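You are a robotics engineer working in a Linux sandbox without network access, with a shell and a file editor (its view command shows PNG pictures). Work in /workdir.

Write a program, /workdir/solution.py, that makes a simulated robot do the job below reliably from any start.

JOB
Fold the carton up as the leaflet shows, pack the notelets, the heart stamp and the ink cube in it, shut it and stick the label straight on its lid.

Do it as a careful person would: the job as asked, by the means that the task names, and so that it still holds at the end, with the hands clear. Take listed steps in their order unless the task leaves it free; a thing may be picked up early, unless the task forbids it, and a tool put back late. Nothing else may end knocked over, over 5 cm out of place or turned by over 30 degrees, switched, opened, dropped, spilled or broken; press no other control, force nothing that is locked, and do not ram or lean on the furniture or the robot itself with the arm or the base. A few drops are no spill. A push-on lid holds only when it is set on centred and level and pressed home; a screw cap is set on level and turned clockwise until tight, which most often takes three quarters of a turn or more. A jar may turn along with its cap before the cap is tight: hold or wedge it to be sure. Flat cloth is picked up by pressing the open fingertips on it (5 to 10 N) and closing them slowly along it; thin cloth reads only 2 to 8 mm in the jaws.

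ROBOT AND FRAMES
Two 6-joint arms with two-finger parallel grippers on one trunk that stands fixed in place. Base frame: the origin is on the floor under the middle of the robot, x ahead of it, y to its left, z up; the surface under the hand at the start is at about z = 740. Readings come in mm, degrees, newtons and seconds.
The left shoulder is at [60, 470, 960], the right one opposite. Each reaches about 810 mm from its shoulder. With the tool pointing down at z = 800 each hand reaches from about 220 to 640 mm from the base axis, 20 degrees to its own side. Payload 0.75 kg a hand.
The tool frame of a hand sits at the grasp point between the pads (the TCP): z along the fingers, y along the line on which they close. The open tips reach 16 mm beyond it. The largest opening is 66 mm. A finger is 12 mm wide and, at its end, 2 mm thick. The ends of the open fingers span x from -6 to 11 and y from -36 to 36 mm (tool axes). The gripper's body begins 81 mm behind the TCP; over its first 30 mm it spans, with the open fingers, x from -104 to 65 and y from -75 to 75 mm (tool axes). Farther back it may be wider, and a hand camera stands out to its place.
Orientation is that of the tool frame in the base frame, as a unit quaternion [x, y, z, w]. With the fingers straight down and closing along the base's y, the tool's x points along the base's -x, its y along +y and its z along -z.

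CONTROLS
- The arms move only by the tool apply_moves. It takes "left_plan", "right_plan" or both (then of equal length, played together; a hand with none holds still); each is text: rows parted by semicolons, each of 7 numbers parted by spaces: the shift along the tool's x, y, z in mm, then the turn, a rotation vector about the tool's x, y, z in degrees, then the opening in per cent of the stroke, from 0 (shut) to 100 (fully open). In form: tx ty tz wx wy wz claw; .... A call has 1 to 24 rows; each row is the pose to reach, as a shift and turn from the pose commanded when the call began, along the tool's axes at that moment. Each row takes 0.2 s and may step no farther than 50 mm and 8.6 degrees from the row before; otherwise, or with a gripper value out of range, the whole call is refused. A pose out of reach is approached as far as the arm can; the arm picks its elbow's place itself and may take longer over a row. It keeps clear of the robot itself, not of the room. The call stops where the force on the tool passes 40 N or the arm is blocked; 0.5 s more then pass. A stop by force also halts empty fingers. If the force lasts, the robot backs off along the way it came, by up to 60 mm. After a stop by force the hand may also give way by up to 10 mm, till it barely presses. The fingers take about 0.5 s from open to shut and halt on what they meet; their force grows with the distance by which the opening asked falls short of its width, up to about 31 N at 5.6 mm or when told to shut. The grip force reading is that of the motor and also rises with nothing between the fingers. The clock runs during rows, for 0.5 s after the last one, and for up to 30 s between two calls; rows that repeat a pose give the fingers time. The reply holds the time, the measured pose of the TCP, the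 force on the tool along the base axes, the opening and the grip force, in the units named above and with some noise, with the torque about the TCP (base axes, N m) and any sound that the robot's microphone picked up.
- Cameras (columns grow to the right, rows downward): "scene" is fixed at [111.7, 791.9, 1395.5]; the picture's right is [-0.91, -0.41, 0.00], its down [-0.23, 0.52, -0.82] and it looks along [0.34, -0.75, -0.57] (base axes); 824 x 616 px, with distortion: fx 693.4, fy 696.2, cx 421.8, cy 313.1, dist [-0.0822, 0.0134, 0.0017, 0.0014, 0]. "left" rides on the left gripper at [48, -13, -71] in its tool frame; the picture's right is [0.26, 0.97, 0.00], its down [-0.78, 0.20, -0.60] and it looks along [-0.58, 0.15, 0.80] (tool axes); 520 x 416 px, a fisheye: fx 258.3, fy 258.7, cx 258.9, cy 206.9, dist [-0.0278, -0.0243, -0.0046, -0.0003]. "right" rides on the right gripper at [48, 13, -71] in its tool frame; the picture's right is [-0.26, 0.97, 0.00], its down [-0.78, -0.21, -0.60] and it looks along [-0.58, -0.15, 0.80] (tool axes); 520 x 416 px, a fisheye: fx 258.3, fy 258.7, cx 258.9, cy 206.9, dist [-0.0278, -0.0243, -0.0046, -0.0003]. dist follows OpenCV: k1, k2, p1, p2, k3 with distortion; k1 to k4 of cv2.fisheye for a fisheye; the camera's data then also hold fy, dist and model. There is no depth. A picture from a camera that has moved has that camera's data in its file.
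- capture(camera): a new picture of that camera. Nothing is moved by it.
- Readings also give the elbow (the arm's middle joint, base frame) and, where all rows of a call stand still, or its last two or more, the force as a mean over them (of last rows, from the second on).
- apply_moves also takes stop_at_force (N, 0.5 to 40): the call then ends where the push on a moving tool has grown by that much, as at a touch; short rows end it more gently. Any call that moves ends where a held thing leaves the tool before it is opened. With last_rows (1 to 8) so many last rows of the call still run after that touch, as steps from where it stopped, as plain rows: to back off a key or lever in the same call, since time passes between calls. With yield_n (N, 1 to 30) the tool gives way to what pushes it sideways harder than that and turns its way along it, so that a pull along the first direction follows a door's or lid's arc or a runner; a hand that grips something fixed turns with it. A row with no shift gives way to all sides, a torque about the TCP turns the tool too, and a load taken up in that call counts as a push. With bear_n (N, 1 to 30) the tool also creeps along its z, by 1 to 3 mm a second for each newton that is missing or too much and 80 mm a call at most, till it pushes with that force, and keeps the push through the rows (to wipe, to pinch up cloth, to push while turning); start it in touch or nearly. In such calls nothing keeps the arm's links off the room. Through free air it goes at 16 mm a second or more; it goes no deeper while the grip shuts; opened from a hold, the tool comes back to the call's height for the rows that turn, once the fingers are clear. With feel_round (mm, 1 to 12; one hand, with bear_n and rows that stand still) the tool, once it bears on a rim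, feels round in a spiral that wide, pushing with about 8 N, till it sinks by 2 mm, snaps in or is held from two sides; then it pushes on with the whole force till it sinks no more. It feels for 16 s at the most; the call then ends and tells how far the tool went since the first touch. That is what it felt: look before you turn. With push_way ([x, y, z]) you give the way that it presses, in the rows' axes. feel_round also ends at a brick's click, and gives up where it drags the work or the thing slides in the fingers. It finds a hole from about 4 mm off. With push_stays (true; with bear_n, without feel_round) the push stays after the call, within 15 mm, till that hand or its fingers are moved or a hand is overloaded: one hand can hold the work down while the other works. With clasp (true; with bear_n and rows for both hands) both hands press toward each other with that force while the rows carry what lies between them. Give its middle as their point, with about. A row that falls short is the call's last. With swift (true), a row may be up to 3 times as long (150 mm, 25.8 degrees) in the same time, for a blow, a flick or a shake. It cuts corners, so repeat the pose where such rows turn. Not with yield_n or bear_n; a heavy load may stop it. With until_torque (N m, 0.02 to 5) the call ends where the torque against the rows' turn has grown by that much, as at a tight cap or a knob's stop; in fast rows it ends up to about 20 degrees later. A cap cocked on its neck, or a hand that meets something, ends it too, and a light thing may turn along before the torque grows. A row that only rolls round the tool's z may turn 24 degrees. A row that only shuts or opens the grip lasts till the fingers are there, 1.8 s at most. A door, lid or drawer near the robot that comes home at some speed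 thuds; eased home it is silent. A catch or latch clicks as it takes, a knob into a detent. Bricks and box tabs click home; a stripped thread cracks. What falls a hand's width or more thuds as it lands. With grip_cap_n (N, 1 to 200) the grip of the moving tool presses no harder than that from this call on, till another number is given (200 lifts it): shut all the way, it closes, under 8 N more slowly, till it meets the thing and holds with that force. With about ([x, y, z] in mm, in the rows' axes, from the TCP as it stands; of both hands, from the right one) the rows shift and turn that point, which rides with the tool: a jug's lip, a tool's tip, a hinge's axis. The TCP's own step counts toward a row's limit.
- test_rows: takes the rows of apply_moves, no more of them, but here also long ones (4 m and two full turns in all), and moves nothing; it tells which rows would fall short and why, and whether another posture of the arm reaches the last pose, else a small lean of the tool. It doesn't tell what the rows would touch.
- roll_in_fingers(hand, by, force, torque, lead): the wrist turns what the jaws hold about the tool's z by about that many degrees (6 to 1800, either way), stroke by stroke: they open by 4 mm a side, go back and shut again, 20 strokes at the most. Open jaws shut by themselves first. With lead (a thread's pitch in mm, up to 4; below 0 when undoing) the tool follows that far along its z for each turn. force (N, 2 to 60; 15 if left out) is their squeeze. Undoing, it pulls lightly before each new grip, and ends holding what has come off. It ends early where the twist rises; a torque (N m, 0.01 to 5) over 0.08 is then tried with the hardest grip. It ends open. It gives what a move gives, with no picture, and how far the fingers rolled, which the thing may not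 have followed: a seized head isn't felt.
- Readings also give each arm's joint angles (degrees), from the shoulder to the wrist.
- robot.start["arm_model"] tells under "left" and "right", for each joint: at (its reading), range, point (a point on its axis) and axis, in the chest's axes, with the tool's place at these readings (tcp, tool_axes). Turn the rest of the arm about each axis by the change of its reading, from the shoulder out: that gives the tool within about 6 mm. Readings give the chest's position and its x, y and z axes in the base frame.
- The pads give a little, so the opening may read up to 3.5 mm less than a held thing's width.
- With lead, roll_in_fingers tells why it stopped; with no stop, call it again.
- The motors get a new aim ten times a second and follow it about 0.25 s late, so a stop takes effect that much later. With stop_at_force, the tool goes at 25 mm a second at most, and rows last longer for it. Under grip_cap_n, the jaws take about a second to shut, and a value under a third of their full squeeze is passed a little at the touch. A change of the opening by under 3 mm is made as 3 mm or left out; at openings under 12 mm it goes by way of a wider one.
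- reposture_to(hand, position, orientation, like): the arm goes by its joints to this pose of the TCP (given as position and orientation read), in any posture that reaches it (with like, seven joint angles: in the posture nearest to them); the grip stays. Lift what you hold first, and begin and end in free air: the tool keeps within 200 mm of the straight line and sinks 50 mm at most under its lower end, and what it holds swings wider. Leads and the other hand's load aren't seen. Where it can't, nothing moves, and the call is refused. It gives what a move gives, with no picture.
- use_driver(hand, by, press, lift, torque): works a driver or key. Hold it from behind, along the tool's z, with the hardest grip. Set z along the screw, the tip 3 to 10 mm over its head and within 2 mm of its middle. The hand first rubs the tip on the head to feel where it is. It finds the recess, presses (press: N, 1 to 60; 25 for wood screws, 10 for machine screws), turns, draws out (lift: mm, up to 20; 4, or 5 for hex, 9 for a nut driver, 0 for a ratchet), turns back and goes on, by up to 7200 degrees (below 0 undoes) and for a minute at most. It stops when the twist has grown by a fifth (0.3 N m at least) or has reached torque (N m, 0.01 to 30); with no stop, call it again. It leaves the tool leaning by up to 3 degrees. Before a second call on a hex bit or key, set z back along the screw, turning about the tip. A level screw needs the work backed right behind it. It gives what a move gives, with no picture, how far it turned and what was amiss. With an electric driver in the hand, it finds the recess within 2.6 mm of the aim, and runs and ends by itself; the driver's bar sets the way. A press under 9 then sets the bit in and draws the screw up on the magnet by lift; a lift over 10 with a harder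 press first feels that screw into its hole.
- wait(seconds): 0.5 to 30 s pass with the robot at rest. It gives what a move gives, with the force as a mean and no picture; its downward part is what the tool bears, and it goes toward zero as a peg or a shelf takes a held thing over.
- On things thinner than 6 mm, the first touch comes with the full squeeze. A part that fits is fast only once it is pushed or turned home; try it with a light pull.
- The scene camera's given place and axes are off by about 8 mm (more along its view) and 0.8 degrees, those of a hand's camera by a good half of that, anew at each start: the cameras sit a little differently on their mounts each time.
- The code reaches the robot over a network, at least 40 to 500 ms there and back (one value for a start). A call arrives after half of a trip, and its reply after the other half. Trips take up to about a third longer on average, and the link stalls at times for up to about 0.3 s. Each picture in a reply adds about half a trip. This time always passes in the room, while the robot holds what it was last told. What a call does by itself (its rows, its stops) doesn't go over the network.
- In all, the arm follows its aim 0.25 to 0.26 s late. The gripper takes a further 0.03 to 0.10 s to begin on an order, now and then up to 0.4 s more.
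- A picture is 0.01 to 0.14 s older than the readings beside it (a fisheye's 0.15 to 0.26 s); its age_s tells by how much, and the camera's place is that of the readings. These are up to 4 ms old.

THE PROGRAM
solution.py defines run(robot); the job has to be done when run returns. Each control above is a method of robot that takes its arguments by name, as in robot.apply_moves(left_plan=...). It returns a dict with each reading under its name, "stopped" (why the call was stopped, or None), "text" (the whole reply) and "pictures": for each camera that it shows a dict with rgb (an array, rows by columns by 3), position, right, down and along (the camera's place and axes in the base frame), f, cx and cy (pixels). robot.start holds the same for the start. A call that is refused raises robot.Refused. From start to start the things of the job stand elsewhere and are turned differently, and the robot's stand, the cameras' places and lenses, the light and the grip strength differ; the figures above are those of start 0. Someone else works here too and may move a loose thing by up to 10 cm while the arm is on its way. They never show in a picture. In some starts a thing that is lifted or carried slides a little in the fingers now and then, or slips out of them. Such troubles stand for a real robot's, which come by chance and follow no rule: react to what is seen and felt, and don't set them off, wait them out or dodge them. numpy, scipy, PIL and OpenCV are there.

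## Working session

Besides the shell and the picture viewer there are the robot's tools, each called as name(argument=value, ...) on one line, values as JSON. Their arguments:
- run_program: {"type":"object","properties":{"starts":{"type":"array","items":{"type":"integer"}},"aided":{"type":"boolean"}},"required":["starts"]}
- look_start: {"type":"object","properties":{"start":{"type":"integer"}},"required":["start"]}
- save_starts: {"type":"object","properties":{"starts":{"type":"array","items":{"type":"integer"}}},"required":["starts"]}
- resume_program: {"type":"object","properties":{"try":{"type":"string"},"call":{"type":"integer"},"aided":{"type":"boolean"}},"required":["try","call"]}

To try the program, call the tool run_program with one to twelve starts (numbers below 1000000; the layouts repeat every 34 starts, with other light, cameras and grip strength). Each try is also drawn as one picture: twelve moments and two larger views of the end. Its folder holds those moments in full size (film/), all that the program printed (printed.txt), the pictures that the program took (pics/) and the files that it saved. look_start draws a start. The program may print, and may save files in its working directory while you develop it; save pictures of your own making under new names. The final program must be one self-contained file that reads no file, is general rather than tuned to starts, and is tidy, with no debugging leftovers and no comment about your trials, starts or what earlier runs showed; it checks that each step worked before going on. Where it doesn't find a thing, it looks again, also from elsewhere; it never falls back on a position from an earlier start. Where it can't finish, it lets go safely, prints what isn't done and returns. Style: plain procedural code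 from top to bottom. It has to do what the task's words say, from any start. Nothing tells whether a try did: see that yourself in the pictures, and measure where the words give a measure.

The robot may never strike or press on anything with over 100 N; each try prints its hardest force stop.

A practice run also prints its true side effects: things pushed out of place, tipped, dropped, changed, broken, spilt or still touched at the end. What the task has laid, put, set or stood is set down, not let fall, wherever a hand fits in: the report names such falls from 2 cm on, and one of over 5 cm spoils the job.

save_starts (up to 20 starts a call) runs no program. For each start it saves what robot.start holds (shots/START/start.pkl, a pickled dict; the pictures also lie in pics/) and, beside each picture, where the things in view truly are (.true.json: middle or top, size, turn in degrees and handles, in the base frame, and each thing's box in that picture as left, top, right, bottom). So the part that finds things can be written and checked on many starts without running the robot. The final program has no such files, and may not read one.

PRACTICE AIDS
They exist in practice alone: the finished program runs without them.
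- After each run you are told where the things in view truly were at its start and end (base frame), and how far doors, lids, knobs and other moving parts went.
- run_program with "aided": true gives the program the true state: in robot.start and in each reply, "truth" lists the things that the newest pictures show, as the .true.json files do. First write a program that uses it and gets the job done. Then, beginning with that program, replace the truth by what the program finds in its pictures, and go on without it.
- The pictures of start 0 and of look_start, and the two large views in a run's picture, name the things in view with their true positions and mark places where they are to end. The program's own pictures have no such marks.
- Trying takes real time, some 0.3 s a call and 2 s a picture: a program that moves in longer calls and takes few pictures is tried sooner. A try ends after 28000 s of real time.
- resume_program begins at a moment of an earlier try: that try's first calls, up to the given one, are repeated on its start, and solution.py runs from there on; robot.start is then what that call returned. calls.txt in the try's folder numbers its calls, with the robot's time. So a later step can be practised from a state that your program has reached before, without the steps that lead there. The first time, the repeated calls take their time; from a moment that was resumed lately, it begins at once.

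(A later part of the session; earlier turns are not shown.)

```bash
cd /workdir/dev; cat geo.py dbg.py prim.py prim2.py e20.py b
```

```text
# ---------------------------------------------------------------- the carton's panels

def mirrored(half):
    return half + [(-u, v) for u, v in half[::-1] if u]


# name: (parent, a point of its crease, the way from the crease to its free end, outline), all on the flat blank
PANELS = {
    'base': (None, (0, 0), (1, 0), mirrored([(75.7, -46), (75.7, 46)])),
    'front': ('base', (0, -46), (0, -1), mirrored([(0, -86), (6, -88), (10.5, -92), (12, -95.5), (73.4, -95.5), (73.4, -46)])),
    'back': ('base', (0, 46), (0, 1), mirrored([(73.4, 46), (73.4, 96)])),
    'lid': ('back', (0, 96), (0, 1), mirrored([(67.5, 96), (67.5, 185.5)])),
    'tuck': ('lid', (0, 185.5), (0, 1), mirrored([(63, 185.5), (63, 208), (60, 219), (53, 226), (43, 229)])),
}
for hand, s in SIDE.items():
    for part, parent, u, corners in [
            ('front ear', 'front', 73.4, [(73.4, -93.5), (92, -93.5), (114.5, -79), (114.5, -53), (111, -49), (73.4, -49)]),
            ('back ear', 'back', 73.4, [(73.4, 49), (111, 49), (114.5, 53), (114.5, 79), (92, 93.5), (73.4, 93.5)]),
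            ('outer', 'base', 75.7, [(75.7, -46.5), (125.7, -46.5), (125.7, 46.5), (75.7, 46.5)]),
            ('top', hand + ' outer', 125.7, [(125.7, -44), (130.6, -43.3), (130.6, 43.3), (125.7, 44)]),
            ('inner', hand + ' top', 130.6, [(130.6, -43.3), (179, -41), (179, 41), (130.6, 43.3)]),
            ('wing', 'lid', 67.5, [(67.5, 98), (76, 99), (90, 107), (100, 118), (107, 130), (109.5, 140), (109.5, 164), (67.5, 180)])]:
        PANELS[hand + ' ' + part] = (parent, (s * u, 0), (s, 0), [(s * a, b) for a, b in corners[::s]])


def fold(angles):
    """For each panel, the turn and shift that take it from the flat blank to its place in the carton's frame."""
    poses = {None: (np.eye(3), np.zeros(3))}
    for name, (parent, point, way, _) in PANELS.items():
        R, t = poses[parent]
        r = rot([way[1], -way[0], 0], angles.get(name, 0.0))
        c = np.array([point[0], point[1], CARD / 2])
        poses[name] = (R @ r, t + R @ (c - r @ c))
    return poses


def spread(corners, step=5.0):
    corners = np.array(corners, 'float32')
    low, high = corners.min(0), corners.max(0)
    grid = np.stack(np.meshgrid(*[np.linspace(a, b, int((b - a) / step) + 2) for a, b in zip(low, high)]), -1).reshape(-1, 2)
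    inside = [cv2.pointPolygonTest(corners, tuple(p), True) > -0.3 for p in grid.tolist()]
    return np.c_[grid[inside], np.full(sum(inside), CARD / 2)]


SKIN = {name: spread(panel[3]) for name, panel in PANELS.items()}


def hand_balls(h, width):
    """Balls (x, y, z, radius) in the tool's axes that fill the hand."""
    balls = []
    for side in (-1, 1):
        for s in (2, 7, 13, 20, 28, 37, 47, 58, 70, 84):
            r, wide = 1.2 + 0.15 * s, s if s < 80 else 45
            for x in np.linspace(-2.5 - 0.22 * wide + r, 8 + 0.3 * wide - r, 3):
                balls.append((x, side * (width / 2 + r), 16.5 - s, r))
        balls += [(x, side * y, -97, 16) for x in (-14, 14) for y in (12, 36, 60)]
    balls += [(0, 0, z, 32) for z in (-112, -140, -170, -200)]
    balls += [(54, 14 * SIDE[h], -78, 11), (-50, 0, -127, 18), (-82, 0, -122, 28)]
    return np.array(balls)

# ---------------------------------------------------------------- development aids
import pickle, os, copy
np.set_printoptions(precision=1, suppress=True, linewidth=220)
MOCK = False;TOLD={}
SHORT = {'front wall':'F','back wall':'B','lid':'lid','tuck flap':'tuck'}
for _n,_s in (('left','L'),('right','R')):
    for _k,_v in {'front ear':'fe','back ear':'be','outer wall':'out','wall top':'top','inner wall':'in','lid wing':'wing'}.items(): SHORT[f'{_n} {_k}']=_s+_v
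def true_place(truth):
    T={t['name']:t for t in truth}
    K={'carton':(0,0),'carton front wall':(0,-46),'carton back wall':(0,46),'carton left outer wall':(-75.7,0),'carton right outer wall':(75.7,0)}
    if all(abs(t['now'])<1 for t in truth if 'now' in t):
        K.update({'carton lid':(0,96),'carton tuck flap':(0,185.5)})
        for s,n in((1,'right'),(-1,'left')):
            for k,(u,v) in {'back ear':(73.4,71.4),'front ear':(73.4,-71.4),'inner wall':(130.6,0),'wall top':(125.7,0),'lid wing':(67.5,140)}.items(): K[f'carton {n} {k}']=(s*u,v)
    N=[n for n in T if n in K]
    if 'carton' not in T: return None
    if len(N)<3: return np.r_[T['carton']['centre'][:2],T['carton']['yaw']]
    A=np.array([K[n] for n in N],float);B=np.array([T[n].get('pivot',T[n]['centre'])[:2] for n in N])
    a=(A-A.mean(0))@[1,1j];b=(B-B.mean(0))@[1,1j];yaw=np.angle((b*a.conj()).sum())
    yaw=np.radians(T['carton']['yaw']+np.clip((np.degrees(yaw)-T['carton']['yaw']+180)%360-180,-.5,.5))
    c=B.mean(0)@[1,1j]-np.exp(1j*yaw)*(A.mean(0)@[1,1j])
    return np.array([c.real,c.imag,np.degrees(yaw)])
class Spy:
    def __init__(s,robot): s.r=robot;s.start=robot.start;s.Refused=robot.Refused;s.n=0;s.truth=robot.start.get('truth');s.log=[]
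    def __getattr__(s,name):
        f=getattr(s.r,name)
        def g(**kw):
            r=f(**kw);s.n+=1;s.truth=r.get('truth')
            s.log.append((s.n,name,kw,{k:v for k,v in r.items() if k not in('pictures','text')}))
            for k in r:
                if not k.startswith(('left_','right_','chest','left joints','right joints')) and k not in('stopped','text','time','truth','pictures','taken'): print('   NOTE',s.n,k,r[k])
            return r
        return g
def tell(tag=''):
    t=S['robot'].truth or []
    s=' '.join('%s=%.0f'%(SHORT[x['name'][7:]],x['now']) for x in sorted(t,key=lambda x:x['name']) if 'now' in x and x['name'][7:] in SHORT and abs(x['now']-TOLD.get(x['name'],0))>=2 and [TOLD.update({x['name']:x['now']})])
    c=[x for x in t if x['name']=='carton']
    c='%s %.0f t%s'%(np.array(c[0]['centre']).astype(int),c[0]['yaw'],c[0]['tilt']) if c else ''
    o,M=frame(S['place']) if 'place' in S else (np.zeros(3),np.eye(3));hs=''
    for h in HANDS:
        p,R=now(h);pa,Ra=aim(h);tip=M.T@(p+R@TIP-o)
        if abs(read_joints(h)-S['joints'][h]).max()>4: hs+=' JOINTS %s %s'%(read_joints(h).round(),S['joints'][h].round())
        if tip[2]<100: hs+=' %s%s e%s w%.0f'%(h[0].upper(),tip,M.T@(p+R@TIP-pa-Ra@TIP),S['reply'][h+'_width'])
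    print('[%d] %s | %s | %s |%s'%(S['robot'].n,tag,s,c,hs));mark(S['robot'].n,True)
def snap(cam='scene'):
    return S['robot'].capture(camera=cam)['pictures'][cam]
def mark(name,quiet=False):
    st={k:v for k,v in S.items() if k not in('robot','reply')};st['n']=S['robot'].n
    st['reply']={k:v for k,v in S['reply'].items() if k!='pictures'}
    pickle.dump(st,open(f'mark_{name}.pkl','wb'))
    if not quiet: print('MARK',name,'call',S['robot'].n)
def restore(robot,run,name):
    st=pickle.load(open(f'/workdir/runs/{run}/mark_{name}.pkl','rb'))
    S.update(st);S['robot']=Spy(robot);S['robot'].n=st['n']
def at(u,v,z,R,g=None,point=TIP):
    """tool pose with its point at (u,v,z) of the carton frame; R in carton axes"""
    o,M=frame(S['place']);R=M@R
    return (o+M@np.array([u,v,z],float)-R@point,R)+(() if g is None else (g,))
def lean(du,dv,y=(-1,0,0)):
    """fingers pointing down, the hand leaning by du degrees toward +u and dv toward +v"""
    return axes([-np.tan(np.radians(du)),-np.tan(np.radians(dv)),-1],y)
def local(h,point=TIP):
    o,M=frame(S['place']);p,R=now(h);return M.T@(p+R@point-o)
def vec(u,v,z): return frame(S['place'])[1]@np.array([u,v,z],float)
def retrue():
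    p=true_place(S['robot'].truth)
    if p is not None: S['place']=p+S.get('bias',0)
def ang(name):
    for x in S['robot'].truth:
        if 'now' in x and SHORT.get(x['name'][7:])==name: return x['now']
    return np.nan
def quickcal(robot):
    begin(Spy(robot))
    S['place']=place=true_place(robot.start['truth'])
    pics=[]
    for h in HANDS:
        s=SIDE[h]
        if h=='left': go(OTHER[h],([300,s*330,1000],DOWN),step=45)
        for u,v,z,az,tilt,yaw in [(10,-10,110,0,10,0),(40,0,60,30,25,55),(30,0,60,-20,30,-50),(20,-10,60,60,35,10)]:
            l=np.array([-s*np.cos(np.radians(az)),np.sin(np.radians(az)),0])
            R=rot(np.cross([0,0,-1],l),tilt)@rot('z',90+s*yaw)@DOWN
            try: go(h,at(s*u,v,z,R),step=40,turn=8,rest=3)
            except Failed as e: print(e);continue
            pic=look(h)
            if MOCK: continue
            if track_blank(pic,place): pics.append(pic)
            else: print('lost')
        go(h,at(s*150,0,150,rot('z',90)@DOWN) if h=='right' else ([300,-s*300,1000],DOWN),step=40,turn=8)
    S['bias']=calibrate(pics,place,5)-place;retrue()
    mark('cal')
def clear(h,pose,tag,skip=()):
    if not MOCK: return
    if 'check' not in globals(): exec(open('/workdir/dev/view.py').read(),globals())
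    S['last']={k:S['joints'][k] for k in HANDS}
    o=OTHER[h];check(tag,{h:(pose[0],pose[1],pose[2] if len(pose)>2 else S['grip'][h]),o:aim(o)+(S['grip'][o],)},S['angles'],skip=list(skip)+['base'])
LONG={v:k.replace(' wall top',' top').replace(' lid wing',' wing').replace(' wall','').replace(' flap','') for k,v in SHORT.items()}
def trueangles(**guess):
    S['angles'].update({LONG[k]:v for k,v in guess.items()})
    if not MOCK:
        for x in S['robot'].truth:
            if 'now' in x and x['name'][7:] in SHORT: S['angles'][LONG[SHORT[x['name'][7:]]]]=x['now']
        retrue()
def angs(*names):
    return ' '.join('%s=%.1f'%(n,ang(n)) for n in names)
def resync(robot):
    """after a resume from a call without a mark"""
    S['reply']=robot.start
    for h in HANDS:
        S['joints'][h]=read_joints(h);S['lead'][h]=np.zeros(6);S['grip'][h]=min(100,robot.start[h+'_width']/.66)
def seen(tag,cams=('left','right','scene'),parked=True):
    """pictures for the tracker, with all the truth"""
    if parked: travel(left=park('left'),right=park('right'));wait(.5)
    T={};pics=[]
    for c in cams:
        if c=='scene': snap()
        else: pics.append({k:v for k,v in look(c).items() if k not in('pink','light')})
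        T.update({t['name']:t for t in S['robot'].truth})
    S['robot'].truth=list(T.values());trueangles()
    if not MOCK: pickle.dump(dict(pics=pics,truth=T,place=S['place'],angles=S['angles']),open('seen_%s.pkl'%tag,'wb'))
    tell(tag)

def tilt(du, dv, az):
    """Tool axes in the carton's frame: the hand leans du degrees toward +u and dv toward +v; its camera is on the side az."""
    z = unit([-np.tan(np.radians(du)), -np.tan(np.radians(dv)), -1])
    return axes(z, np.cross(z, [np.cos(np.radians(az)), np.sin(np.radians(az)), 0]))
def own(h): return 0 if h=='right' else 180
def pad(R,way,width=66):
    """the tip of the pad of the finger that lies on this side"""
    return TIP+[0,np.sign(R[:,1]@way)*width/2,0]
def wait(t): S['reply']=S['robot'].wait(seconds=t)
def posture(h,p,R):
    """The joint angles of the usual posture for a pose."""
    d=p-200*R[:,2]-S['model'][h]['point'][1]
    seed=np.array([abs(np.degrees(np.arctan2(d[1],d[0]))),30,80,0,60,0.])
    seed[5]=to_vec(forward(h,seed)[1].T@R)[2]*np.sign(S['model'][h]['axis'][5]@S['model'][h]['axes'][:,2])
    q,miss=inverse(h,p,R,seed)
    if q[4]<0: q+=[0,0,0,180,-2*q[4],180]
    q[3:]=(q[3:]+180)%360-180
    return q-S['offset'][h],miss
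def swing(h,pose):
    """Rows that take the hand through free air to a pose by its joints."""
    q0=S['joints'][h];q1,miss=posture(h,*pose[:2]);g=pose[2] if len(pose)>2 else S['grip'][h]
    if miss>1: raise Failed('the %s hand does not reach %s'%(h,np.round(pose[0])))
    n=int(max(abs(q1-q0).max()/7.5,np.linalg.norm(pose[0]-aim(h)[0])/40))+1
    return [forward(h,q0+(q1-q0)*t+S['offset'][h])+(g,) for t in np.arange(1,n+1)/n]
def travel(**poses): follow({h:swing(h,p) for h,p in poses.items()},rest=0)
def back(pose,d,up=0): return (pose[0]-d*pose[1][:,2]+[0,0,up],)+tuple(pose[1:])
def park(h): return at(SIDE[h]*190,0,150,tilt(SIDE[h]*10,0,own(h)),100)
def hold(h,u,v,R,g=0,F=22,high=110):
    travel(**{h:at(u,v,high,R,g)});go(h,at(u,v,12,R),step=30,rest=0);go(h,at(u,v,4,R),step=4,rest=0)
    press(h,[0,0,-F],shares=(.25,.5,.75,1))
def unhold(h,high=110):
    press(h,[0,0,2]);p,R=now(h);follow({h:[(p+[0,0,z],R,S['grip'][h]) for z in (5,12,30,60,90,high)]},rest=0)
def pinch(h,edge,n,D,gam,names,az,gap=5,F=18,turn=7,stay=3):
    n=np.r_[unit(n),0];ax=np.cross([0,0,1],n)      # turning about ax leans the hand inward
    R=axes([0,0,-1],n);R=rot(ax,-1.6)@(R if R[:,0]@rot('z',az)[:,0]>0 else axes([0,0,-1],-n))
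    OUT=pad(R,-n);e=np.r_[edge,0]-gap*n
    travel(**{h:at(e[0],e[1],90,R,100,OUT)});go(h,at(e[0],e[1],7,R,100,OUT),step=30,rest=0)
    go(h,at(e[0],e[1],0,R,100,OUT),step=3.6,push={h:([0,0,-F/2],TIP)},rest=0)
    def st(tag):
        w=S['reply'][h+'_width'];retrue()
        print(tag,'out',local(h,pad(R,-n,w)),'in',local(h,pad(R,n,w)),'w %.1f gf %.1f'%(w,S['reply'][h+'_grip_force']),[round(ang(k),1) for k in names])
    press(h,[0,0,-F],pad(R,n,24),(.75,1))
    send({h:[S['command'][h]+(42/.66,)]*5},grip_cap_n=11);st('closed')
    w=S['reply'][h+'_width'] if not MOCK else 55
    IN=pad(R,n,w+1);S['joints'][h]=read_joints(h);p=local(h,IN)
    if not MOCK: R=frame(S['place'])[1].T@now(h)[1]
    else: p=np.r_[edge,1]+n*w
    N=int(np.ceil(gam/turn));path=[at(*p,rot(ax,gam*(i+1)/N)@R,42/.66,pad(R,n,w+1-3*((i+1)/N)**2)) for i in range(N)]
    follow({h:path},push={h:([0,0,-F],IN)},rest=0);st('roll')
    wait(stay)
    Re=rot(ax,gam)@R;w=S['reply'][h+'_width']
    go(h,at(*(p+[0,0,4]),Re,min(100,(w+3)/.66),IN),at(*(p+[0,0,8]),Re,100,IN),at(*(p+[0,0,50]),Re,100,IN),at(*(p+[0,0,90]),R,100,IN),turn=7,rest=0,grip_cap_n=200)
    retrue();tell('pinched')
def clamped(name,angles,point,lam,flip,width=0):
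    """Pose with the outer pad's tip on the panel's outer face at a point of the flat blank."""
    R,t=fold(angles)[name]
    Rt=R@axes(-rot('z',lam)@np.r_[PANELS[name][2],0],[0,0,flip])
    return at(*(R@np.r_[point,0]+t),Rt,width/.66,TIP-[0,flip*max(width,CARD)/2,0])
def drive(h,name,keys,marks,point,flip,width=0,turn=6,**kw):
    """marks: rows of the hinges' angles and, last, the hand's slant in the panel's plane"""
    marks=np.array(marks,float);path=[]
    for a,b in zip(marks,marks[1:]):
        n=int(np.linalg.norm(b-a)/turn)+1
        for t in np.arange(1,n+1)/n:
            m=a+t*(b-a);S['angles'].update(zip(keys,m));path.append(clamped(name,S['angles'],point,m[-1],flip,width))
        if MOCK: clear(h,path[-1],'%s %s'%(name,b),[name])
    follow({h:path},**kw)

def drag(h,goal,u=0,v=0,F=10,du=12):
    s=SIDE[h];R=tilt(s*du,0,own(h))
    travel(**{h:at(u,v,90,R,100)});go(h,at(u,v,9,R),step=30,rest=0);go(h,at(u,v,1.5,R),step=4,rest=0)
    press(h,[0,0,-F],shares=(.5,1))
    a=np.array(S['place']);goal=np.array(goal,float);p0,R0=now(h);o0,M0=frame(a)
    n=int(max(np.linalg.norm((goal-a)[:2])/10,abs(goal-a)[2]/3))+2;path=[]
    for t in np.arange(1,n+1)/n:
        o,M=frame(a+t*(goal-a));path.append((o+M@M0.T@(p0-o0),M@M0.T@R0,100))
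    way=np.r_[unit((goal-a)[:2]+1e-9),0]
    follow({h:path},push={h:(.3*F*way+[0,0,-F],TIP)})
    unhold(h,90)
    if MOCK: S['place']=goal;globals()['retrue']=lambda:0
    retrue();tell('dragged')
def choose(name,angles,G,lam,az):
    return 1 if (frame(S['place'])[1].T@clamped(name,angles,G,lam,1)[1])[:,0]@rot('z',az)[:,0]>0 else -1
def wall(h,w):
    s=SIDE[h];name={1:'back',-1:'front'}[w];ear='%s %s ear'%(h,name);k={1:'B',-1:'F'}[w];ke=h[0].upper()+name[0]+'e'
    for i in range(3):
        pinch(h,(s*114.5,w*66),(-s,0),53,33 if w<0 else 30,[k,ke],-90)
        if MOCK or not ang(ke)<8: break
    snap(h)
    trueangles(**{ke:21})
    G=(s*(99 if w>0 else 93),w*71);L=s*w;lam=L*(20 if w>0 else 10)
    A=S['angles'];A[ear]=55;flip=choose(ear,A,G,lam,-90)
    B=clamped(ear,A,G,lam,flip,40);R=frame(S['place'])[1].T@B[1];P=TIP-[0,flip*20,0]
    travel(**{h:at(s*125,w*72,90,R,40/.66,P)})
    hold(OTHER[h],-s*58,-w*22,tilt(-s*50,0,own(OTHER[h])))
    go(h,at(s*122,w*72,4.5,R,None,P),step=25,rest=0)
    go(h,at(s*106,w*72,4,R,None,P),B,step=6,rest=0)
    follow({h:[clamped(ear,A,G,lam,flip,x) for x in (32,24,16,8,0)]},grip_cap_n=14,rest=3);tell('shut')
    M=[(0,55,lam),(50,45,L*42),(85,15,L*60),(104,0,L*60)] if w>0 else [(0,55,lam),(60,42,L*35),(90,10,L*62),(124,-5,L*62)]
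    drive(h,ear,[name,ear],M[:3],G,flip,rest=0);drive(h,ear,[name,ear],M[2:],G,flip,rest=0,grip_cap_n=200);snap(h);snap()
    wait(6);tell('held')
    drive(h,ear,[name,ear],[M[-1],(62,0,L*56) if w>0 else (82,0,L*75)],G,flip)
    p,R=aim(h);go(h,(p,R,40),rest=2,grip_cap_n=200);go(h,back((p,R),90),rest=0)
    unhold(OTHER[h]);trueangles(**{k:62,ke:8});tell('free')
def ear(h,w):
    s=SIDE[h];name={1:'back',-1:'front'}[w];ear='%s %s ear'%(h,name);ke=h[0].upper()+name[0]+'e'
    A=S['angles'];rest=A[name];G=(s*(101 if w>0 else 97),w*69);lam=s*w*(58 if w>0 else 85);a=63 if w>0 else 80;e=A.get(ear,0)
    A[name]=a;flip=choose(ear,A,G,lam,own(h) if w>0 else 180-own(h))
    p,R,_=clamped(ear,A,G,lam,flip);p=p+vec(0,w*6,0)
    travel(**{h:back((p,R,55),70)});go(h,(p,R),step=15,rest=0)
    go(h,clamped(ear,A,G,lam,flip),step=3,rest=4,grip_cap_n=14);tell('shut')
    drive(h,ear,[name,ear],[(a,e,lam),(a,120,lam)],G,flip,rest=0,turn=8);snap(h)
    wait(5);tell('held')
    drive(h,ear,[name,ear],[(a,120,lam),(a,82,lam)],G,flip,turn=8)
    p,R=aim(h);go(h,(p,R,30),rest=2,grip_cap_n=200);go(h,back((p,R),80),rest=0)
    A[name]=rest;trueangles(**{ke:70});tell('free')
def side_up(h):
    s=SIDE[h];c=h[0].upper();keys=[h+' outer',h+' top',h+' inner'];A=S['angles']
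    for i in range(3):
        pinch(h,(s*181,6),(-s,0),53,28,[c+'top',c+'in'],-90)
        if MOCK or not ang(c+'in')+ang(c+'top')<8: break
    trueangles();G=(s*160,0);A.update(zip(keys,(0,27,27)));flip=choose(keys[2],A,G,0,-90)
    B=clamped(keys[2],A,G,0,flip,40);R=frame(S['place'])[1].T@B[1];P=TIP-[0,flip*20,0]
    travel(**{h:at(s*185,0,90,R,40/.66,P)})
    hold(OTHER[h],-s*15,0,tilt(-s*36,0,own(h)))
    go(h,at(s*185,0,4,R,None,P),step=25,rest=0)
    go(h,at(s*170,0,3.5,R,None,P),B,step=6,rest=0)
    follow({h:[clamped(keys[2],A,G,0,flip,x) for x in (32,24,16,8,0)]},grip_cap_n=14,rest=3);tell('shut')
    drive(h,keys[2],keys,[(0,27,27,0),(60,15,15,0),(93,1,1,0)],G,flip,rest=0);snap(h);snap()
    wait(5);tell('held')
    drive(h,keys[2],keys,[(93,1,1,0),(62,5,5,0)],G,flip)
    p,R=aim(h);go(h,(p,R,30),rest=2,grip_cap_n=200);go(h,back((p,R),45),rest=0)
    trueangles(**{c+'out':53,c+'top':8,c+'in':8});tell('free')
def peg(h,outer,inner,beta,w,ell=28,off=0):
    """leading tip on the inner wall's outer face"""
    s=SIDE[h];A=S['angles'];A.update({h+' outer':outer,h+' top':inner/2,h+' inner':inner/2})
    R,t=fold(A)[h+' inner'];Rt=tilt(s*beta,-8,-90)
    return at(*(R@[s*(130.6+ell),0,-off]+t),Rt,w/.66,pad(Rt,[-s,0,0],w+np.interp(outer+inner,[150,190],[4,0])))
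def roll(h):
    s=SIDE[h];c=h[0].upper();A=S['angles'];o=A[h+' outer'];i=A[h+' top']+A[h+' inner']
    a=peg(h,o,i,32,38,off=12)
    go(h,back(a,45),a,step=15,rest=0)
    M=np.array([(o,i,32,38,28),(88,40,25,38,27),(90,90,22,35,26),(90,120,18,31,28),(90,150,10,20,32),(90,172,2,10,33)],float)
    for a,b in zip(M,M[1:]):
        path=[peg(h,*(a+t*(b-a))) for t in np.arange(1,7)/6]
        if MOCK: clear(h,path[-1],'peg',[])
        follow({h:path},rest=0);tell('peg %s'%b);snap(h)
    R=tilt(0,-8,-90)
    go(h,at(s*73.3,0,17,R,0),rest=4);tell('shut');snap(h);snap()
def ear_top(h,name,a,d=35):
    A=dict(S['angles']);A[name]=a;R,t=fold(A)['%s %s ear'%(h,name)]
    return R@[SIDE[h]*(73.4+d),(1 if name=='back' else -1)*(93.5-(d-18.6)*.647),.75]+t
def brace(h,F=6):
    s=SIDE[h];A=S['angles'];R=tilt(s*18,0,own(h));f,b=A['front'],A['back'];path=[]
    for a in np.linspace(min(f,b),93,10):
        pf,pb=ear_top(h,'front',max(a,f)),ear_top(h,'back',max(a,b));w=min(66,pb[1]-pf[1]-2)
        c=(pf+pb)/2
        if a<f: c=pb-[0,w/2+1,0]
        if a<b: c=pf+[0,w/2+1,0]
        path.append(at(*(c+[0,0,1.5]),R,w/.66))
    travel(**{h:back(path[0],0,60)});go(h,back(path[0],0,8),step=20,rest=1);settle(h);tell('over');snap(h)
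    follow({h:[back(path[0],0,4),path[0]]},push={h:([0,0,-F/2],TIP)});tell('on')
    for i in (1,4,7):
        follow({h:path[i:i+3]},push={h:([0,0,-F],TIP)},rest=0);tell('pull')
    A['front']=A['back']=92
    snap(h)
    if MOCK: clear(h,path[-1],'brace')

def hold_ear(h,w,F=6):
    s=SIDE[h];name={1:'back',-1:'front'}[w];ear='%s %s ear'%(h,name)
    A=S['angles'];G=(s*(101 if w>0 else 97),w*69);lam=s*w*(60 if w>0 else 80);a=A[name];e=A[ear]
    flip=choose(ear,A,G,lam,-90)
    p,R,_=clamped(ear,A,G,lam,flip)
    travel(**{h:back((p,R,40),70)});go(h,(p,R),step=15,rest=0)
    go(h,(p,R,0),rest=3,grip_cap_n=200);tell('shut')
    drive(h,ear,[name,ear],[(a,e,lam),(86,e,lam)],G,flip,rest=0)
    press(h,[0,0,-F]);tell('upright')
def roll(h):
    s=SIDE[h];c=h[0].upper();A=S['angles']
    a=peg(h,35,14,32,38,off=14)
    go(h,back(a,30,30),a,step=15,rest=0);snap(h);tell('under')
    M=np.array([(35,14,32,38,28),(60,16,30,38,28),(88,40,25,38,28),(90,90,22,39,30),(90,120,18,36,33),(90,145,12,26,36),(90,165,6,14,36)],float)
    for a,b in zip(M,M[1:]):
        path=[peg(h,*(a+t*(b-a))) for t in np.arange(1,7)/6]
        if MOCK: clear(h,path[-1],'peg',[])
        follow({h:path},rest=0);tell('peg %s'%b[:2])
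        if b[1] in(16,90): snap(h)
    R=tilt(0,-8,-90)
    go(h,at(s*73,0,17,R,0),rest=4);tell('shut');snap(h)

def push_front(h,F=8):
    s=SIDE[h];R=tilt(s*35,-10,own(OTHER[h]))
    travel(**{h:at(s*60,-85,110,R,0)});go(h,at(s*25,-84,38,R),step=20,rest=0)
    clear(h,aim(h),'before push')
    go(h,at(s*25,-64,38,R),step=6,rest=0);tell('push')
    go(h,at(s*25,-52,38,R),step=4,rest=0,push={h:(vec(0,F/2,0),TIP)});tell('push')
    clear(h,aim(h),'pushed')
    go(h,at(s*25,-52,38,R),step=4,rest=2,push={h:(vec(0,F,0),TIP)});tell('push')

def let_go(h,d=70,w=30):
    p,R=now(h);S['joints'][h]=read_joints(h);go(h,(p,R,w),rest=2,grip_cap_n=200);go(h,back((p,R),d),rest=0)
def upright(h,w,goals):
    s=SIDE[h];name={1:'back',-1:'front'}[w];ear='%s %s ear'%(h,name)
    A=S['angles'];G=(s*(101 if w>0 else 99),w*69);lam=s*w*(60 if w>0 else 85);a=A[name];e=A[ear]
    flip=choose(ear,A,G,lam,-90 if w>0 else 90)
    p,R,_=clamped(ear,A,G,lam,flip)
    travel(**{h:back((p,R,40),70)});go(h,(p,R),step=15,rest=0);clear(h,aim(h),'at ear')
    go(h,(p,R,0),rest=3,grip_cap_n=200);snap(h);tell('shut')
    for g in goals:
        drive(h,ear,[name,ear],[(a,e,lam),(g,e,lam)],G,flip,rest=1,turn=4);a=g;tell('to %d'%g);print(angs('F','B'),S['reply'][h+'_moment'])

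def on_wall(name,a,u,hh,R,off=2.5,g=0):
    w=1 if name=='back' else -1
    Rw,t=fold({name:a})[name]
    return at(*(Rw@[u,w*(46+hh),-off]+t),R,g),frame(S['place'])[1]@Rw[:,2]
def overbend(h,w,goals,u=-55,hh=38):
    s=SIDE[h];name={1:'back',-1:'front'}[w];k=name[0].upper();A=S['angles'];a=A[name]
    def Rof(a): return tilt(s*np.interp(a,[60,150],[45,25]),np.interp(a,[60,150],[30,5]),own(OTHER[h])) if w>0 else tilt(s*15,-np.interp(a,[70,150],[15,12]),own(h))
    p=on_wall(name,a-18,u,hh,Rof(a))[0]
    travel(**{h:back(p,90,20)});go(h,back(p,60),p,step=15,rest=0);clear(h,p,'behind');snap(h);tell('behind')
    last=a-18
    for g,F in goals:
        path=[on_wall(name,x,u,hh,Rof(x))[0] for x in np.linspace(last,g,int((g-last)/6)+2)[1:]];last=g
        A[name]=g
        follow({h:path},push={h:(F*on_wall(name,g,u,hh,Rof(g))[1],TIP)},rest=1);clear(h,path[-1],'at %d'%g);snap(h);tell('to %d %d N'%(g,F));print(angs(k,'lid'))
    wait(4);tell('held');snap()
    follow({h:[on_wall(name,x,u,hh,Rof(x))[0] for x in np.linspace(last,66,12)[1:]]},rest=0);A[name]=88
    go(h,back(aim(h),70,20),rest=0);snap(h);tell('free');print(angs(k,'lid'))

def hold_flap(h): hold(h,SIDE[h]*130,0,tilt(SIDE[h]*20,0,own(h)),100)
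def hold_base(h): hold(h,SIDE[h]*22,0,tilt(SIDE[h]*34,0,own(OTHER[h])))
def set_back(h,goal=155):
    s=SIDE[h];A=S['angles'];G=(s*25,170);lam=-s*15;keys=['back','lid'];A.setdefault('lid',0)
    flip=choose('lid',A,G,lam,own(h));b,l=A['back'],A['lid']
    p,R,_=clamped('lid',A,G,lam,flip)
    travel(**{h:back((p,R,100),85)});clear(h,aim(h),'over');go(h,(p,R),step=20,rest=0)
    go(h,(p,R,0),rest=3,grip_cap_n=200);tell('shut')
    drive(h,'lid',keys,[(b,l,lam),(90,0,lam)],G,flip,rest=0)
    press(h,[0,0,-6]);top=local(h);tell('upright')
    drive(h,'lid',keys,[(90,0,lam),(125,-35,lam)],G,flip,rest=0,push={h:([0,0,-7],TIP)},turn=8);snap(h);tell('125')
    F=12
    drive(h,'lid',keys,[(125,-35,lam),(goal,90-goal,lam)],G,flip,rest=1,push={h:([0,0,-F],TIP)},turn=8)
    for i in range(4):
        a=180-np.degrees(np.arcsin(np.clip(1-(top[2]-local(h)[2])/50,0,1)));snap(h);tell('F %.1f angle %.1f'%(F,a));print(angs('B','lid'))
        F+=np.clip(.9*(goal-a),-5,6)*(not MOCK)
        follow({h:[aim(h)+(0,)]*4},push={h:([0,0,-F],TIP)})
    drive(h,'lid',keys,[(goal,90-goal,lam),(89,-34,lam)],G,flip,rest=1,turn=9)
    go(h,aim(h)+(50,),rest=2);go(h,back(aim(h),75),rest=0)
def set_front(h,goal=153):
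    s=SIDE[h];a=S['angles']['front'];R=tilt(s*15,-14,own(h));u=s*30
    P=lambda a:on_wall('front',a,u,38,R,1.5)
    travel(**{h:back(P(a-22)[0],0,70)});go(h,P(a-22)[0],step=20,rest=0)
    follow({h:[P(x)[0] for x in np.linspace(a-15,125,9)]},push={h:(1.5*P(100)[1],TIP)},rest=0);tell('125')
    F=9;way=unit(P(goal)[1]+[0,0,-1])
    follow({h:[P(x)[0] for x in np.linspace(132,goal,4)]},push={h:(F*way,TIP)})
    for i in range(4):
        t=local(h);a=np.degrees(np.arctan2(t[2]-.75,-46-t[1]))+1;snap(h);tell('F %.1f angle %.1f'%(F,a));print(angs('F'))
        F+=np.clip(.9*(goal-a),-5,6)*(not MOCK)
        follow({h:[aim(h)+(0,)]*4},push={h:(F*way,TIP)})
    follow({h:[P(x)[0] for x in np.linspace(goal,68,9)[1:]]},rest=0);go(h,back(aim(h),0,70),rest=0)
def ear(h,w,goal=150):
    s=SIDE[h];name={1:'back',-1:'front'}[w];ear='%s %s ear'%(h,name)
    A=S['angles'];G=(s*(101 if w>0 else 99),w*69);lam=s*w*(60 if w>0 else 85);a=A[name];e=A.get(ear,0)
    flip=choose(ear,A,G,lam,own(h) if w>0 else 180-own(h))
    p,R,_=clamped(ear,A,G,lam,flip)
    travel(**{h:back((p,R,40),70)});clear(h,aim(h),'over');go(h,(p,R),step=18,rest=0);clear(h,aim(h),'at')
    go(h,(p,R,0),rest=3,grip_cap_n=14);tell('shut')
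    drive(h,ear,[name,ear],[(a,e,lam),(89,45,lam),(89,100,lam),(89,goal,lam)],G,flip,rest=0,turn=8);snap(h)
    wait(4);tell('held')
    drive(h,ear,[name,ear],[(89,goal,lam),(89,90,lam)],G,flip,turn=8)
    p,R=aim(h);go(h,(p,R,25),rest=2,grip_cap_n=200);go(h,back((p,R),70),rest=0);snap(h);tell('free')
def run(robot):
    if MOCK: quickcal(robot);S['place']=np.array([355,57,-90.]);globals()['retrue']=lambda:0;S['angles']={};trueangles(F=72,B=55,Lfe=7,Lbe=11)
    else: restore(robot,'023_start11','walls')
    seen('w0')
    hold_flap('right');set_back('left');set_front('left');trueangles(F=89)
    travel(left=park('left'));seen('w1',('left','scene'),False)
    ear('left',-1);ear('left',1);unhold('right');seen('e2')
    drag('left',(352,10,-90),-130,0);hold_flap('left');ear('right',-1);ear('right',1);unhold('left');seen('e4')
cd /workdir/dev; cat lib.py geo.py dbg.py prim.py prim2.py $1 > ../solution.py; python3 mock.py ${2:-11} 2>&1 | tail -${3:-1} | cut -c1-200
```

```bash
cd /workdir/dev; cat view.py mock.py mont.py; ls ../runs; ls ../start0/pics; ls ../shots | head -3
```

```text
# offline: clearance report and pictures of planned poses
def arm_balls(h,p,R,g):
    q,miss=inverse(h,p,R,np.array([50,30,80,0,60,0.]) if 'last' not in S or h not in S['last'] else S['last'][h])
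    if miss>1 or margin(h,q)<0:
        for roll in (0,120,-120):
            q,miss=inverse(h,p,R,np.array([50,30,80,0,60,roll*1.]))
            if miss<1 and margin(h,q)>0: break
    S.setdefault('last',{})[h]=q
    B=hand_balls(h,g*.66);B=np.c_[B[:,:3]@R.T+p,B[:,3]]
    m=S['model'][h];Rr,t=np.eye(3),np.zeros(3);pts=[]
    for point,axis,turn in zip(m['point'],m['axis'],np.radians(q-m['at'])):
        pts.append(Rr@point+t);r=cv2.Rodrigues(axis*turn)[0];t=t+Rr@(point-r@point);Rr=Rr@r
    A=[np.r_[pts[4]+(pts[2]-pts[4])*k,36] for k in np.linspace(0,1,8)]
    return np.vstack([B,A]),q,miss
def check(tag,poses,angles,draw=None,skip=()):
    o,M=frame(S['place']);F=fold(angles);out=tag;balls={}
    for h,(p,R,g) in poses.items():
        B,q,miss=arm_balls(h,p,R,g);balls[h]=B
        plat=(np.hypot(np.maximum(B[:,0]-180,0),np.maximum(B[:,2]-833,0))-B[:,3]).min()
        out+=' | %s lim %.0f%s plat %.0f table %.0f'%(h[0].upper(),margin(h,q),' MISS' if miss>1 else '',plat,(B[B[:,3]>9,2]-B[B[:,3]>9,3]).min()-740)
        low=B[B[:,2]-B[:,3]<822];out+=' out %.0f q%s'%((SIDE[h]*((low[:,:3]-o)@M)[:,0]+low[:,3]).max() if len(low) else 0,' '.join('%.0f'%x for x in q[2:]))
        for n in PANELS:
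            X=(SKIN[n]@F[n][0].T+F[n][1])@M.T+o
            d=(np.linalg.norm(X[:,None]-B[None,:,:3],axis=2)-B[:,3]).min()
            if d<6 and n not in skip: out+=' %s:%.0f'%(n,d)
    if len(balls)==2:
        a,b=balls.values();out+=' | hands %.0f'%(np.linalg.norm(a[:,None,:3]-b[None,:,:3],axis=2)-a[:,None,3]-b[None,:,3]).min()
    print(out)
    if draw is not None:
        ims=[]
        for V in (np.array([[1,0,0],[0,0,1],[0,-1,0.]]),np.array([[1,0,0],[0,1,0],[0,0,1.]]),np.array([[0,1,0],[0,0,1],[1,0,0.]])):
            im=np.full((330,500,3),255,'uint8');items=[];c=np.array([250,300 if V[1,2] else 200])
            px=lambda X:(c+(X@V.T)[...,:2]*[1,-1]).astype('int32')
            for n in PANELS:
                X=np.c_[np.array(PANELS[n][3],float),np.full(len(PANELS[n][3]),.75)]@F[n][0].T+F[n][1];items.append(((X@V[2]).mean(),X,None))
            for h,B in balls.items():
                for b in B: X=M.T@(b[:3]-o);items.append((X@V[2],X,(b[3],h)))
            for d,X,r in sorted(items,key=lambda i:i[0]):
                if r is None: cv2.fillPoly(im,[px(X)],(200,180,250));cv2.polylines(im,[px(X)],True,(80,0,160))
                else: cv2.circle(im,tuple(px(X).tolist()),int(r[0]),(160,90,40) if r[1]=='left' else (40,120,40),1)
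            ims.append(im)
        cv2.putText(ims[0],tag,(5,15),0,.5,(0,0,0));draw.append(np.hstack(ims))
def offline(n,place):
    import types
    begin(types.SimpleNamespace(start=pickle.load(open(f'/workdir/shots/{n}/start.pkl','rb'))));S['place']=np.array(place,float)
def show(ims): cv2.imwrite('/tmp/m.png',np.vstack(ims))
"""kinematic stand-in for the robot: catches code errors and reach problems"""
import sys,pickle,json,glob,os,importlib.util,numpy as np
from scipy.spatial.transform import Rotation as Rot
class Refused(Exception): pass
class Mock:
    Refused=Refused
    def __init__(s,n,mod):
        s.start=pickle.load(open(f'/workdir/shots/{n}/start.pkl','rb'));s.mod=mod
        T={}
        for f in glob.glob(f'/workdir/shots/{n}/pics/*.true.json'):
            j=json.load(open(f));j=j['things'] if isinstance(j,dict) and 'things' in j else j
            for t in j: T[t['name']]=t
        s.truth=list(T.values());s.start['truth']=s.truth
        s.state={k:v for k,v in s.start.items() if k not in('pictures','arm_model')};s.t=0;s.calls=0;s.margin={}
    def reply(s):
        s.calls+=1
        return dict(s.state,stopped=None,text='',truth=s.truth,time=s.t)
    def apply_moves(s,**kw):
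        n=0
        for h in('left','right'):
            if h+'_plan' not in kw: continue
            rows=np.array([[float(v) for v in r.split()] for r in kw[h+'_plan'].split(';')]);n=len(rows)
            assert 1<=n<=24
            p0=np.array(s.state[h+'_position']);R0=Rot.from_quat(s.state[h+'_orientation']);pp,RR=p0,R0
            q=np.array(s.state[h+'_joint angles'])[s.mod.JOINTS]
            for r in rows:
                p=p0+R0.apply(r[:3]);R=R0*Rot.from_rotvec(r[3:6],degrees=True)
                if np.linalg.norm(p-pp)>50.01 or np.degrees((RR.inv()*R).magnitude())>8.6: raise Refused('step')
                assert 0<=r[6]<=100
                pp,RR=p,R;q,miss=s.mod.inverse(h,p,R.as_matrix(),q)
            s.state[h+'_position']=list(p);s.state[h+'_orientation']=list(R.as_quat());s.state[h+'_width']=r[6]*.66
            s.state[h+'_joint angles']=list(np.insert(q,2,0))
        s.t+=n*.2+.8
        return s.reply()
    def wait(s,seconds): s.t+=seconds;return s.reply()
    def capture(s,camera):
        pic=dict(s.start['pictures'][camera])
        if camera!='scene':
            c,Rc=s.mod.S['given mount'][camera];p=np.array(s.state[camera+'_position']);R=Rot.from_quat(s.state[camera+'_orientation']).as_matrix()
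            pic['position']=list(p+R@c);pic['right'],pic['down'],pic['along']=[list(v) for v in (R@Rc).T]
        s.t+=.4;s.calls+=1
        return dict(pictures={camera:pic},truth=s.truth)
if __name__=='__main__':
    os.makedirs('/tmp/mock',exist_ok=True);os.chdir('/tmp/mock')
    for n in sys.argv[1:]:
        spec=importlib.util.spec_from_file_location('sol','/workdir/solution.py');mod=importlib.util.module_from_spec(spec);spec.loader.exec_module(mod)
        mod.MOCK=True;mod.strain=lambda *a:0;mod.STICK=mod.STICK*0;mod.SAG=mod.SAG*0
        m=Mock(n,mod);mod.run(m);print('start',n,'time %.0f calls %d'%(m.t,m.calls))
import sys,glob
from PIL import Image, ImageDraw
def mont(files,out,cols=3,scale=1.0):
    ims=[Image.open(f).convert('RGB') for f in files]
    w=int(520*scale);h=int(416*scale)
    rows=(len(ims)+cols-1)//cols
    W=Image.new('RGB',(w*cols,h*rows))
    for j,(f,im) in enumerate(zip(files,ims)):
        s=min(w/im.width,h/im.height)
        im=im.resize((int(im.width*s),int(im.height*s)),Image.LANCZOS)
        ImageDraw.Draw(im).text((3,3),f.split('/')[-1],fill=(255,255,0))
        W.paste(im,((j%cols)*w,(j//cols)*h))
    W.save(out)
if __name__=='__main__':
    mont(sys.argv[3:],'/tmp/m.png',int(sys.argv[1]),float(sys.argv[2]))
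003_start0
004_start11
004_start14
005_start11
006_start11
007_start11
008_start11
009_start11
010_start1
010_start11
010_start14
010_start2
010_start23
010_start27
011_start1
011_start10
011_start11
011_start14
012_start11
013_start11
014_start11
015_start11
016_start11
017_start11
018_start11
019_start11
020_start11
021_start11
022_start11
023_start11
024_start11
025_start11
026_start11
027_start11
028_start11
029_start11
030_start11
031_start11
032_start11
033_start11
000_left.json
000_left.png
000_right.json
000_right.png
000_scene.json
000_scene.png
0
1
10
```

View /workdir/start0/pics/000_scene.png

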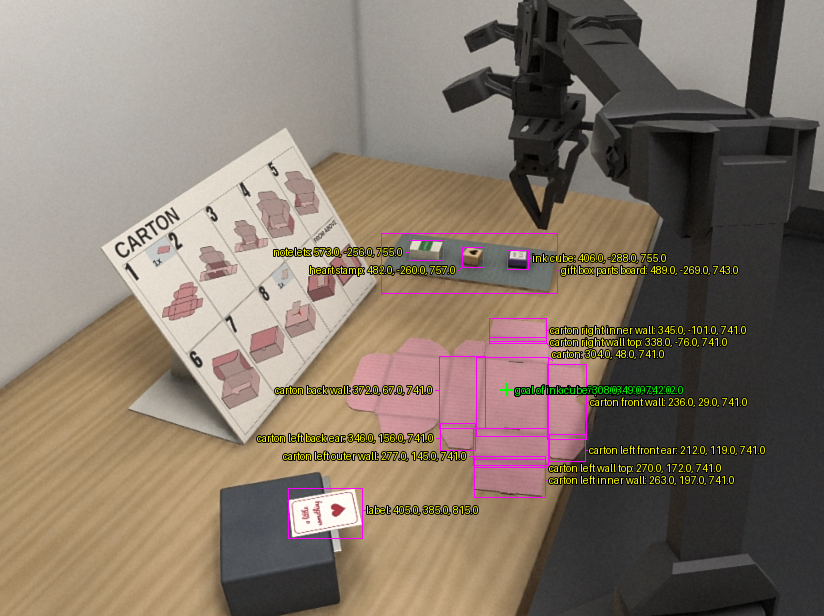

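```bash
cd /workdir/dev; sed -i 's/G=(s\*25,170);lam=-s\*15/G=(s*48,142);lam=-s*48/; s/travel(\*\*{h:back((p,R,100),85)});clear/travel(**{h:back((p,R,70),80)});clear/' prim2.py; ./b e20.py 11 70
```

```text
calibration [0. 0. 0. 0. 0. 0. 0. 0. 0. 0. 0. 0. 0. 0. 0. 0. 0. 0. 0. 0. 0. 0. 0. 0. 0. 0. 0.] 0
MARK cal call 19
[24] w0 |  | [362  33 741] -90 t0 |
over | L lim 22 plat 277 table 118 out 0 q68 55 85 -75 | R lim 33 plat 100 table 44 out 222 q98 26 32 -63 right outer:5 right top:4 right inner:2 | hands 205
[31] shut |  | [362  33 741] -90 t0 | L[-48.  101.1  79.4] e[-0. -0. -0.] w0 R[130.  -0.   4.] e[0. 0. 0.] w66
lid [90.  0. 48.] | L lim 43 plat 160 table 111 out 0 q109 73 42 -116 left wing:0 | R lim 33 plat 100 table 44 out 222 q98 26 32 -63 right outer:5 right top:4 right inner:2 | hands 134
[33] upright |  | [362  33 741] -90 t0 | L[-48.   46.   96.7] e[0. 0. 0.] w0 R[130.  -0.   4.] e[0. 0. 0.] w66
lid [125. -35.  48.] | L lim 45 plat 130 table 102 out 0 q115 80 39 -122 left wing:0 | R lim 33 plat 100 table 44 out 222 q98 26 32 -63 right outer:5 right top:4 right inner:2 | hands 132
[35] 125 |  | [362  33 741] -90 t0 | L[-48.   17.3  87.7] e[-0. -0. -0.] w0 R[130.  -0.   4.] e[0. 0. 0.] w66
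lid [155. -65.  48.] | L lim 43 plat 107 table 82 out 164 q118 87 38 -130 left wing:0 | R lim 33 plat 100 table 44 out 222 q98 26 32 -63 right outer:5 right top:4 right inner:2 | hands 141
[37] F 12.0 angle 155.0 |  | [362  33 741] -90 t0 | L[-48.    0.7  67.9] e[ 0. -0. -0.] w0 R[130.  -0.   4.] e[0. 0. 0.] w66
B=-0.0 lid=nan
[39] F 12.0 angle 155.0 |  | [362  33 741] -90 t0 | L[-48.    0.7  67.9] e[ 0. -0. -0.] w0 R[130.  -0.   4.] e[0. 0. 0.] w66
B=-0.0 lid=nan
[41] F 12.0 angle 155.0 |  | [362  33 741] -90 t0 | L[-48.    0.7  67.9] e[ 0. -0. -0.] w0 R[130.  -0.   4.] e[0. 0. 0.] w66
B=-0.0 lid=nan
[43] F 12.0 angle 155.0 |  | [362  33 741] -90 t0 | L[-48.    0.7  67.9] e[ 0. -0. -0.] w0 R[130.  -0.   4.] e[0. 0. 0.] w66
B=-0.0 lid=nan
lid [ 89. -34.  48.] | L lim 24 plat 237 table 93 out 0 q81 61 73 -80 left wing:0 | R lim 33 plat 100 table 44 out 222 q98 26 32 -63 right outer:5 right top:4 right inner:2 | hands 148
[50] 125 |  | [362  33 741] -90 t0 | L[-30.  -26.   33.2] e[ 0. -0. -0.] w0 R[130.  -0.   4.] e[0. 0. 0.] w66
[52] F 9.0 angle 150.6 |  | [362  33 741] -90 t0 | L[-30.  -13.2  20. ] e[ 0. -0. -0.] w0 R[130.  -0.   4.] e[0. 0. 0.] w66
F=0.0
[54] F 9.0 angle 150.6 |  | [362  33 741] -90 t0 | L[-30.  -13.2  20. ] e[ 0. -0. -0.] w0 R[130.  -0.   4.] e[0. 0. 0.] w66
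F=0.0
[56] F 9.0 angle 150.6 |  | [362  33 741] -90 t0 | L[-30.  -13.2  20. ] e[ 0. -0. -0.] w0 R[130.  -0.   4.] e[0. 0. 0.] w66
F=0.0
[58] F 9.0 angle 150.6 |  | [362  33 741] -90 t0 | L[-30.  -13.2  20. ] e[ 0. -0. -0.] w0 R[130.  -0.   4.] e[0. 0. 0.] w66
F=0.0
[64] w1 |  | [362  33 741] -90 t0 | R[130.  -0.   4.] e[0. 0. 0.] w66
over | L lim 46 plat 110 table 140 out 0 q111 4 49 129 | R lim 33 plat 100 table 44 out 222 q98 26 32 -63 right outer:5 right top:4 right inner:2 | hands 126
at | L lim 44 plat 67 table 71 out 128 q112 5 38 129 | R lim 33 plat 100 table 44 out 222 q98 26 32 -63 right outer:5 right top:4 right inner:2 | hands 123
[68] shut |  | [362  33 741] -90 t0 | L[-98.8 -43.3  23.8] e[ 0. -0. -0.] w0 R[130.  -0.   4.] e[0. 0. 0.] w66
left front ear [89. 45. 85.] | L lim 40 plat 95 table 71 out 122 q105 6 44 88 | R lim 33 plat 100 table 44 out 222 q98 26 32 -63 right outer:5 right top:4 right inner:2 | hands 104
left front ear [ 89. 100.  85.] | L lim 35 plat 100 table 72 out 90 q94 3 54 38 | R lim 33 plat 100 table 44 out 222 q98 26 32 -63 right outer:5 right top:4 right inner:2 | hands 63
left front ear [ 89. 150.  85.] | L lim 33 plat 81 table 71 out 73 q91 -2 57 -4 front:0 | R lim 33 plat 100 table 44 out 222 q98 26 32 -63 right outer:5 right top:4 right inner:2 | hands 11
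[71] held |  | [362  33 741] -90 t0 | L[-51.2 -33.6  24. ] e[ 0. -0. -0.] w0 R[130.  -0.   4.] e[0. 0. 0.] w66
left front ear [89. 90. 85.] | L lim 36 plat 102 table 72 out 97 q96 4 52 47 | R lim 33 plat 100 table 44 out 222 q98 26 32 -63 right outer:5 right top:4 right inner:2 | hands 70
[75] free |  | [362  33 741] -90 t0 | L[-73.4 -15.9  94. ] e[ 0. -0. -0.] w16 R[130.  -0.   4.] e[0. 0. 0.] w66
over | L lim 52 plat 148 table 118 out 0 q118 45 33 -86 | R lim 33 plat 100 table 44 out 222 q98 26 32 -63 right outer:5 right top:4 right inner:2 | hands 191
at | L lim 40 plat 132 table 57 out 199 q113 55 27 -93 | R lim 33 plat 100 table 44 out 222 q98 26 32 -63 right outer:5 right top:4 right inner:2 | hands 145
[78] shut |  | [362  33 741] -90 t0 | L[-100.5   41.1   23.8] e[-0. -0. -0.] w0 R[130.  -0.   4.] e[0. 0. 0.] w66
left back ear [ 89.  45. -60.] | L lim 44 plat 101 table 58 out 159 q120 12 4 -12 | R lim 33 plat 100 table 44 out 222 q98 26 32 -63 right outer:5 right top:4 right inner:2 | hands 136
left back ear [ 89. 100. -60.] | L lim 36 plat 96 table 59 out 88 q103 136 -41 -77 left front ear:6 | R lim 33 plat 100 table 44 out 222 q98 26 32 -63 right outer:5 right top:4 right inner:2 | hands 6
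left back ear [ 89. 150. -60.] | L lim 19 plat 111 table 58 out 54 q68 154 -78 -52 | R lim 33 plat 100 table 44 out 222 q98 26 32 -63 right outer:5 right top:4 right inner:2 | hands 13
Traceback (most recent call last):
  File "/workdir/dev/mock.py", line 48, in <module>
    m=Mock(n,mod);mod.run(m);print('start',n,'time %.0f calls %d'%(m.t,m.calls))
                  ~~~~~~~^^^
  File "/workdir/solution.py", line 841, in run
    ear('left',-1);ear('left',1);unhold('right');seen('e2')
                   ~~~^^^^^^^^^^
  File "/workdir/solution.py", line 831, in ear
    drive(h,ear,[name,ear],[(a,e,lam),(89,45,lam),(89,100,lam),(89,goal,lam)],G,flip,rest=0,turn=8);snap(h)
    ~~~~~^^^^^^^^^^^^^^^^^^^^^^^^^^^^^^^^^^^^^^^^^^^^^^^^^^^^^^^^^^^^^^^^^^^^^^^^^^^^^^^^^^^^^^^^^^
  File "/workdir/solution.py", line 630, in drive
    follow({h:path},**kw)
    ~~~~~~^^^^^^^^^^^^^^^
  File "/workdir/solution.py", line 191, in follow
    raise Failed('the %s hand does not reach %s %s' % (h, np.round(p), np.round(new)))
sol.Failed: the left hand does not reach [375. 151. 780.] [ 46.  26. 123.  58.  -3. -50.]
```

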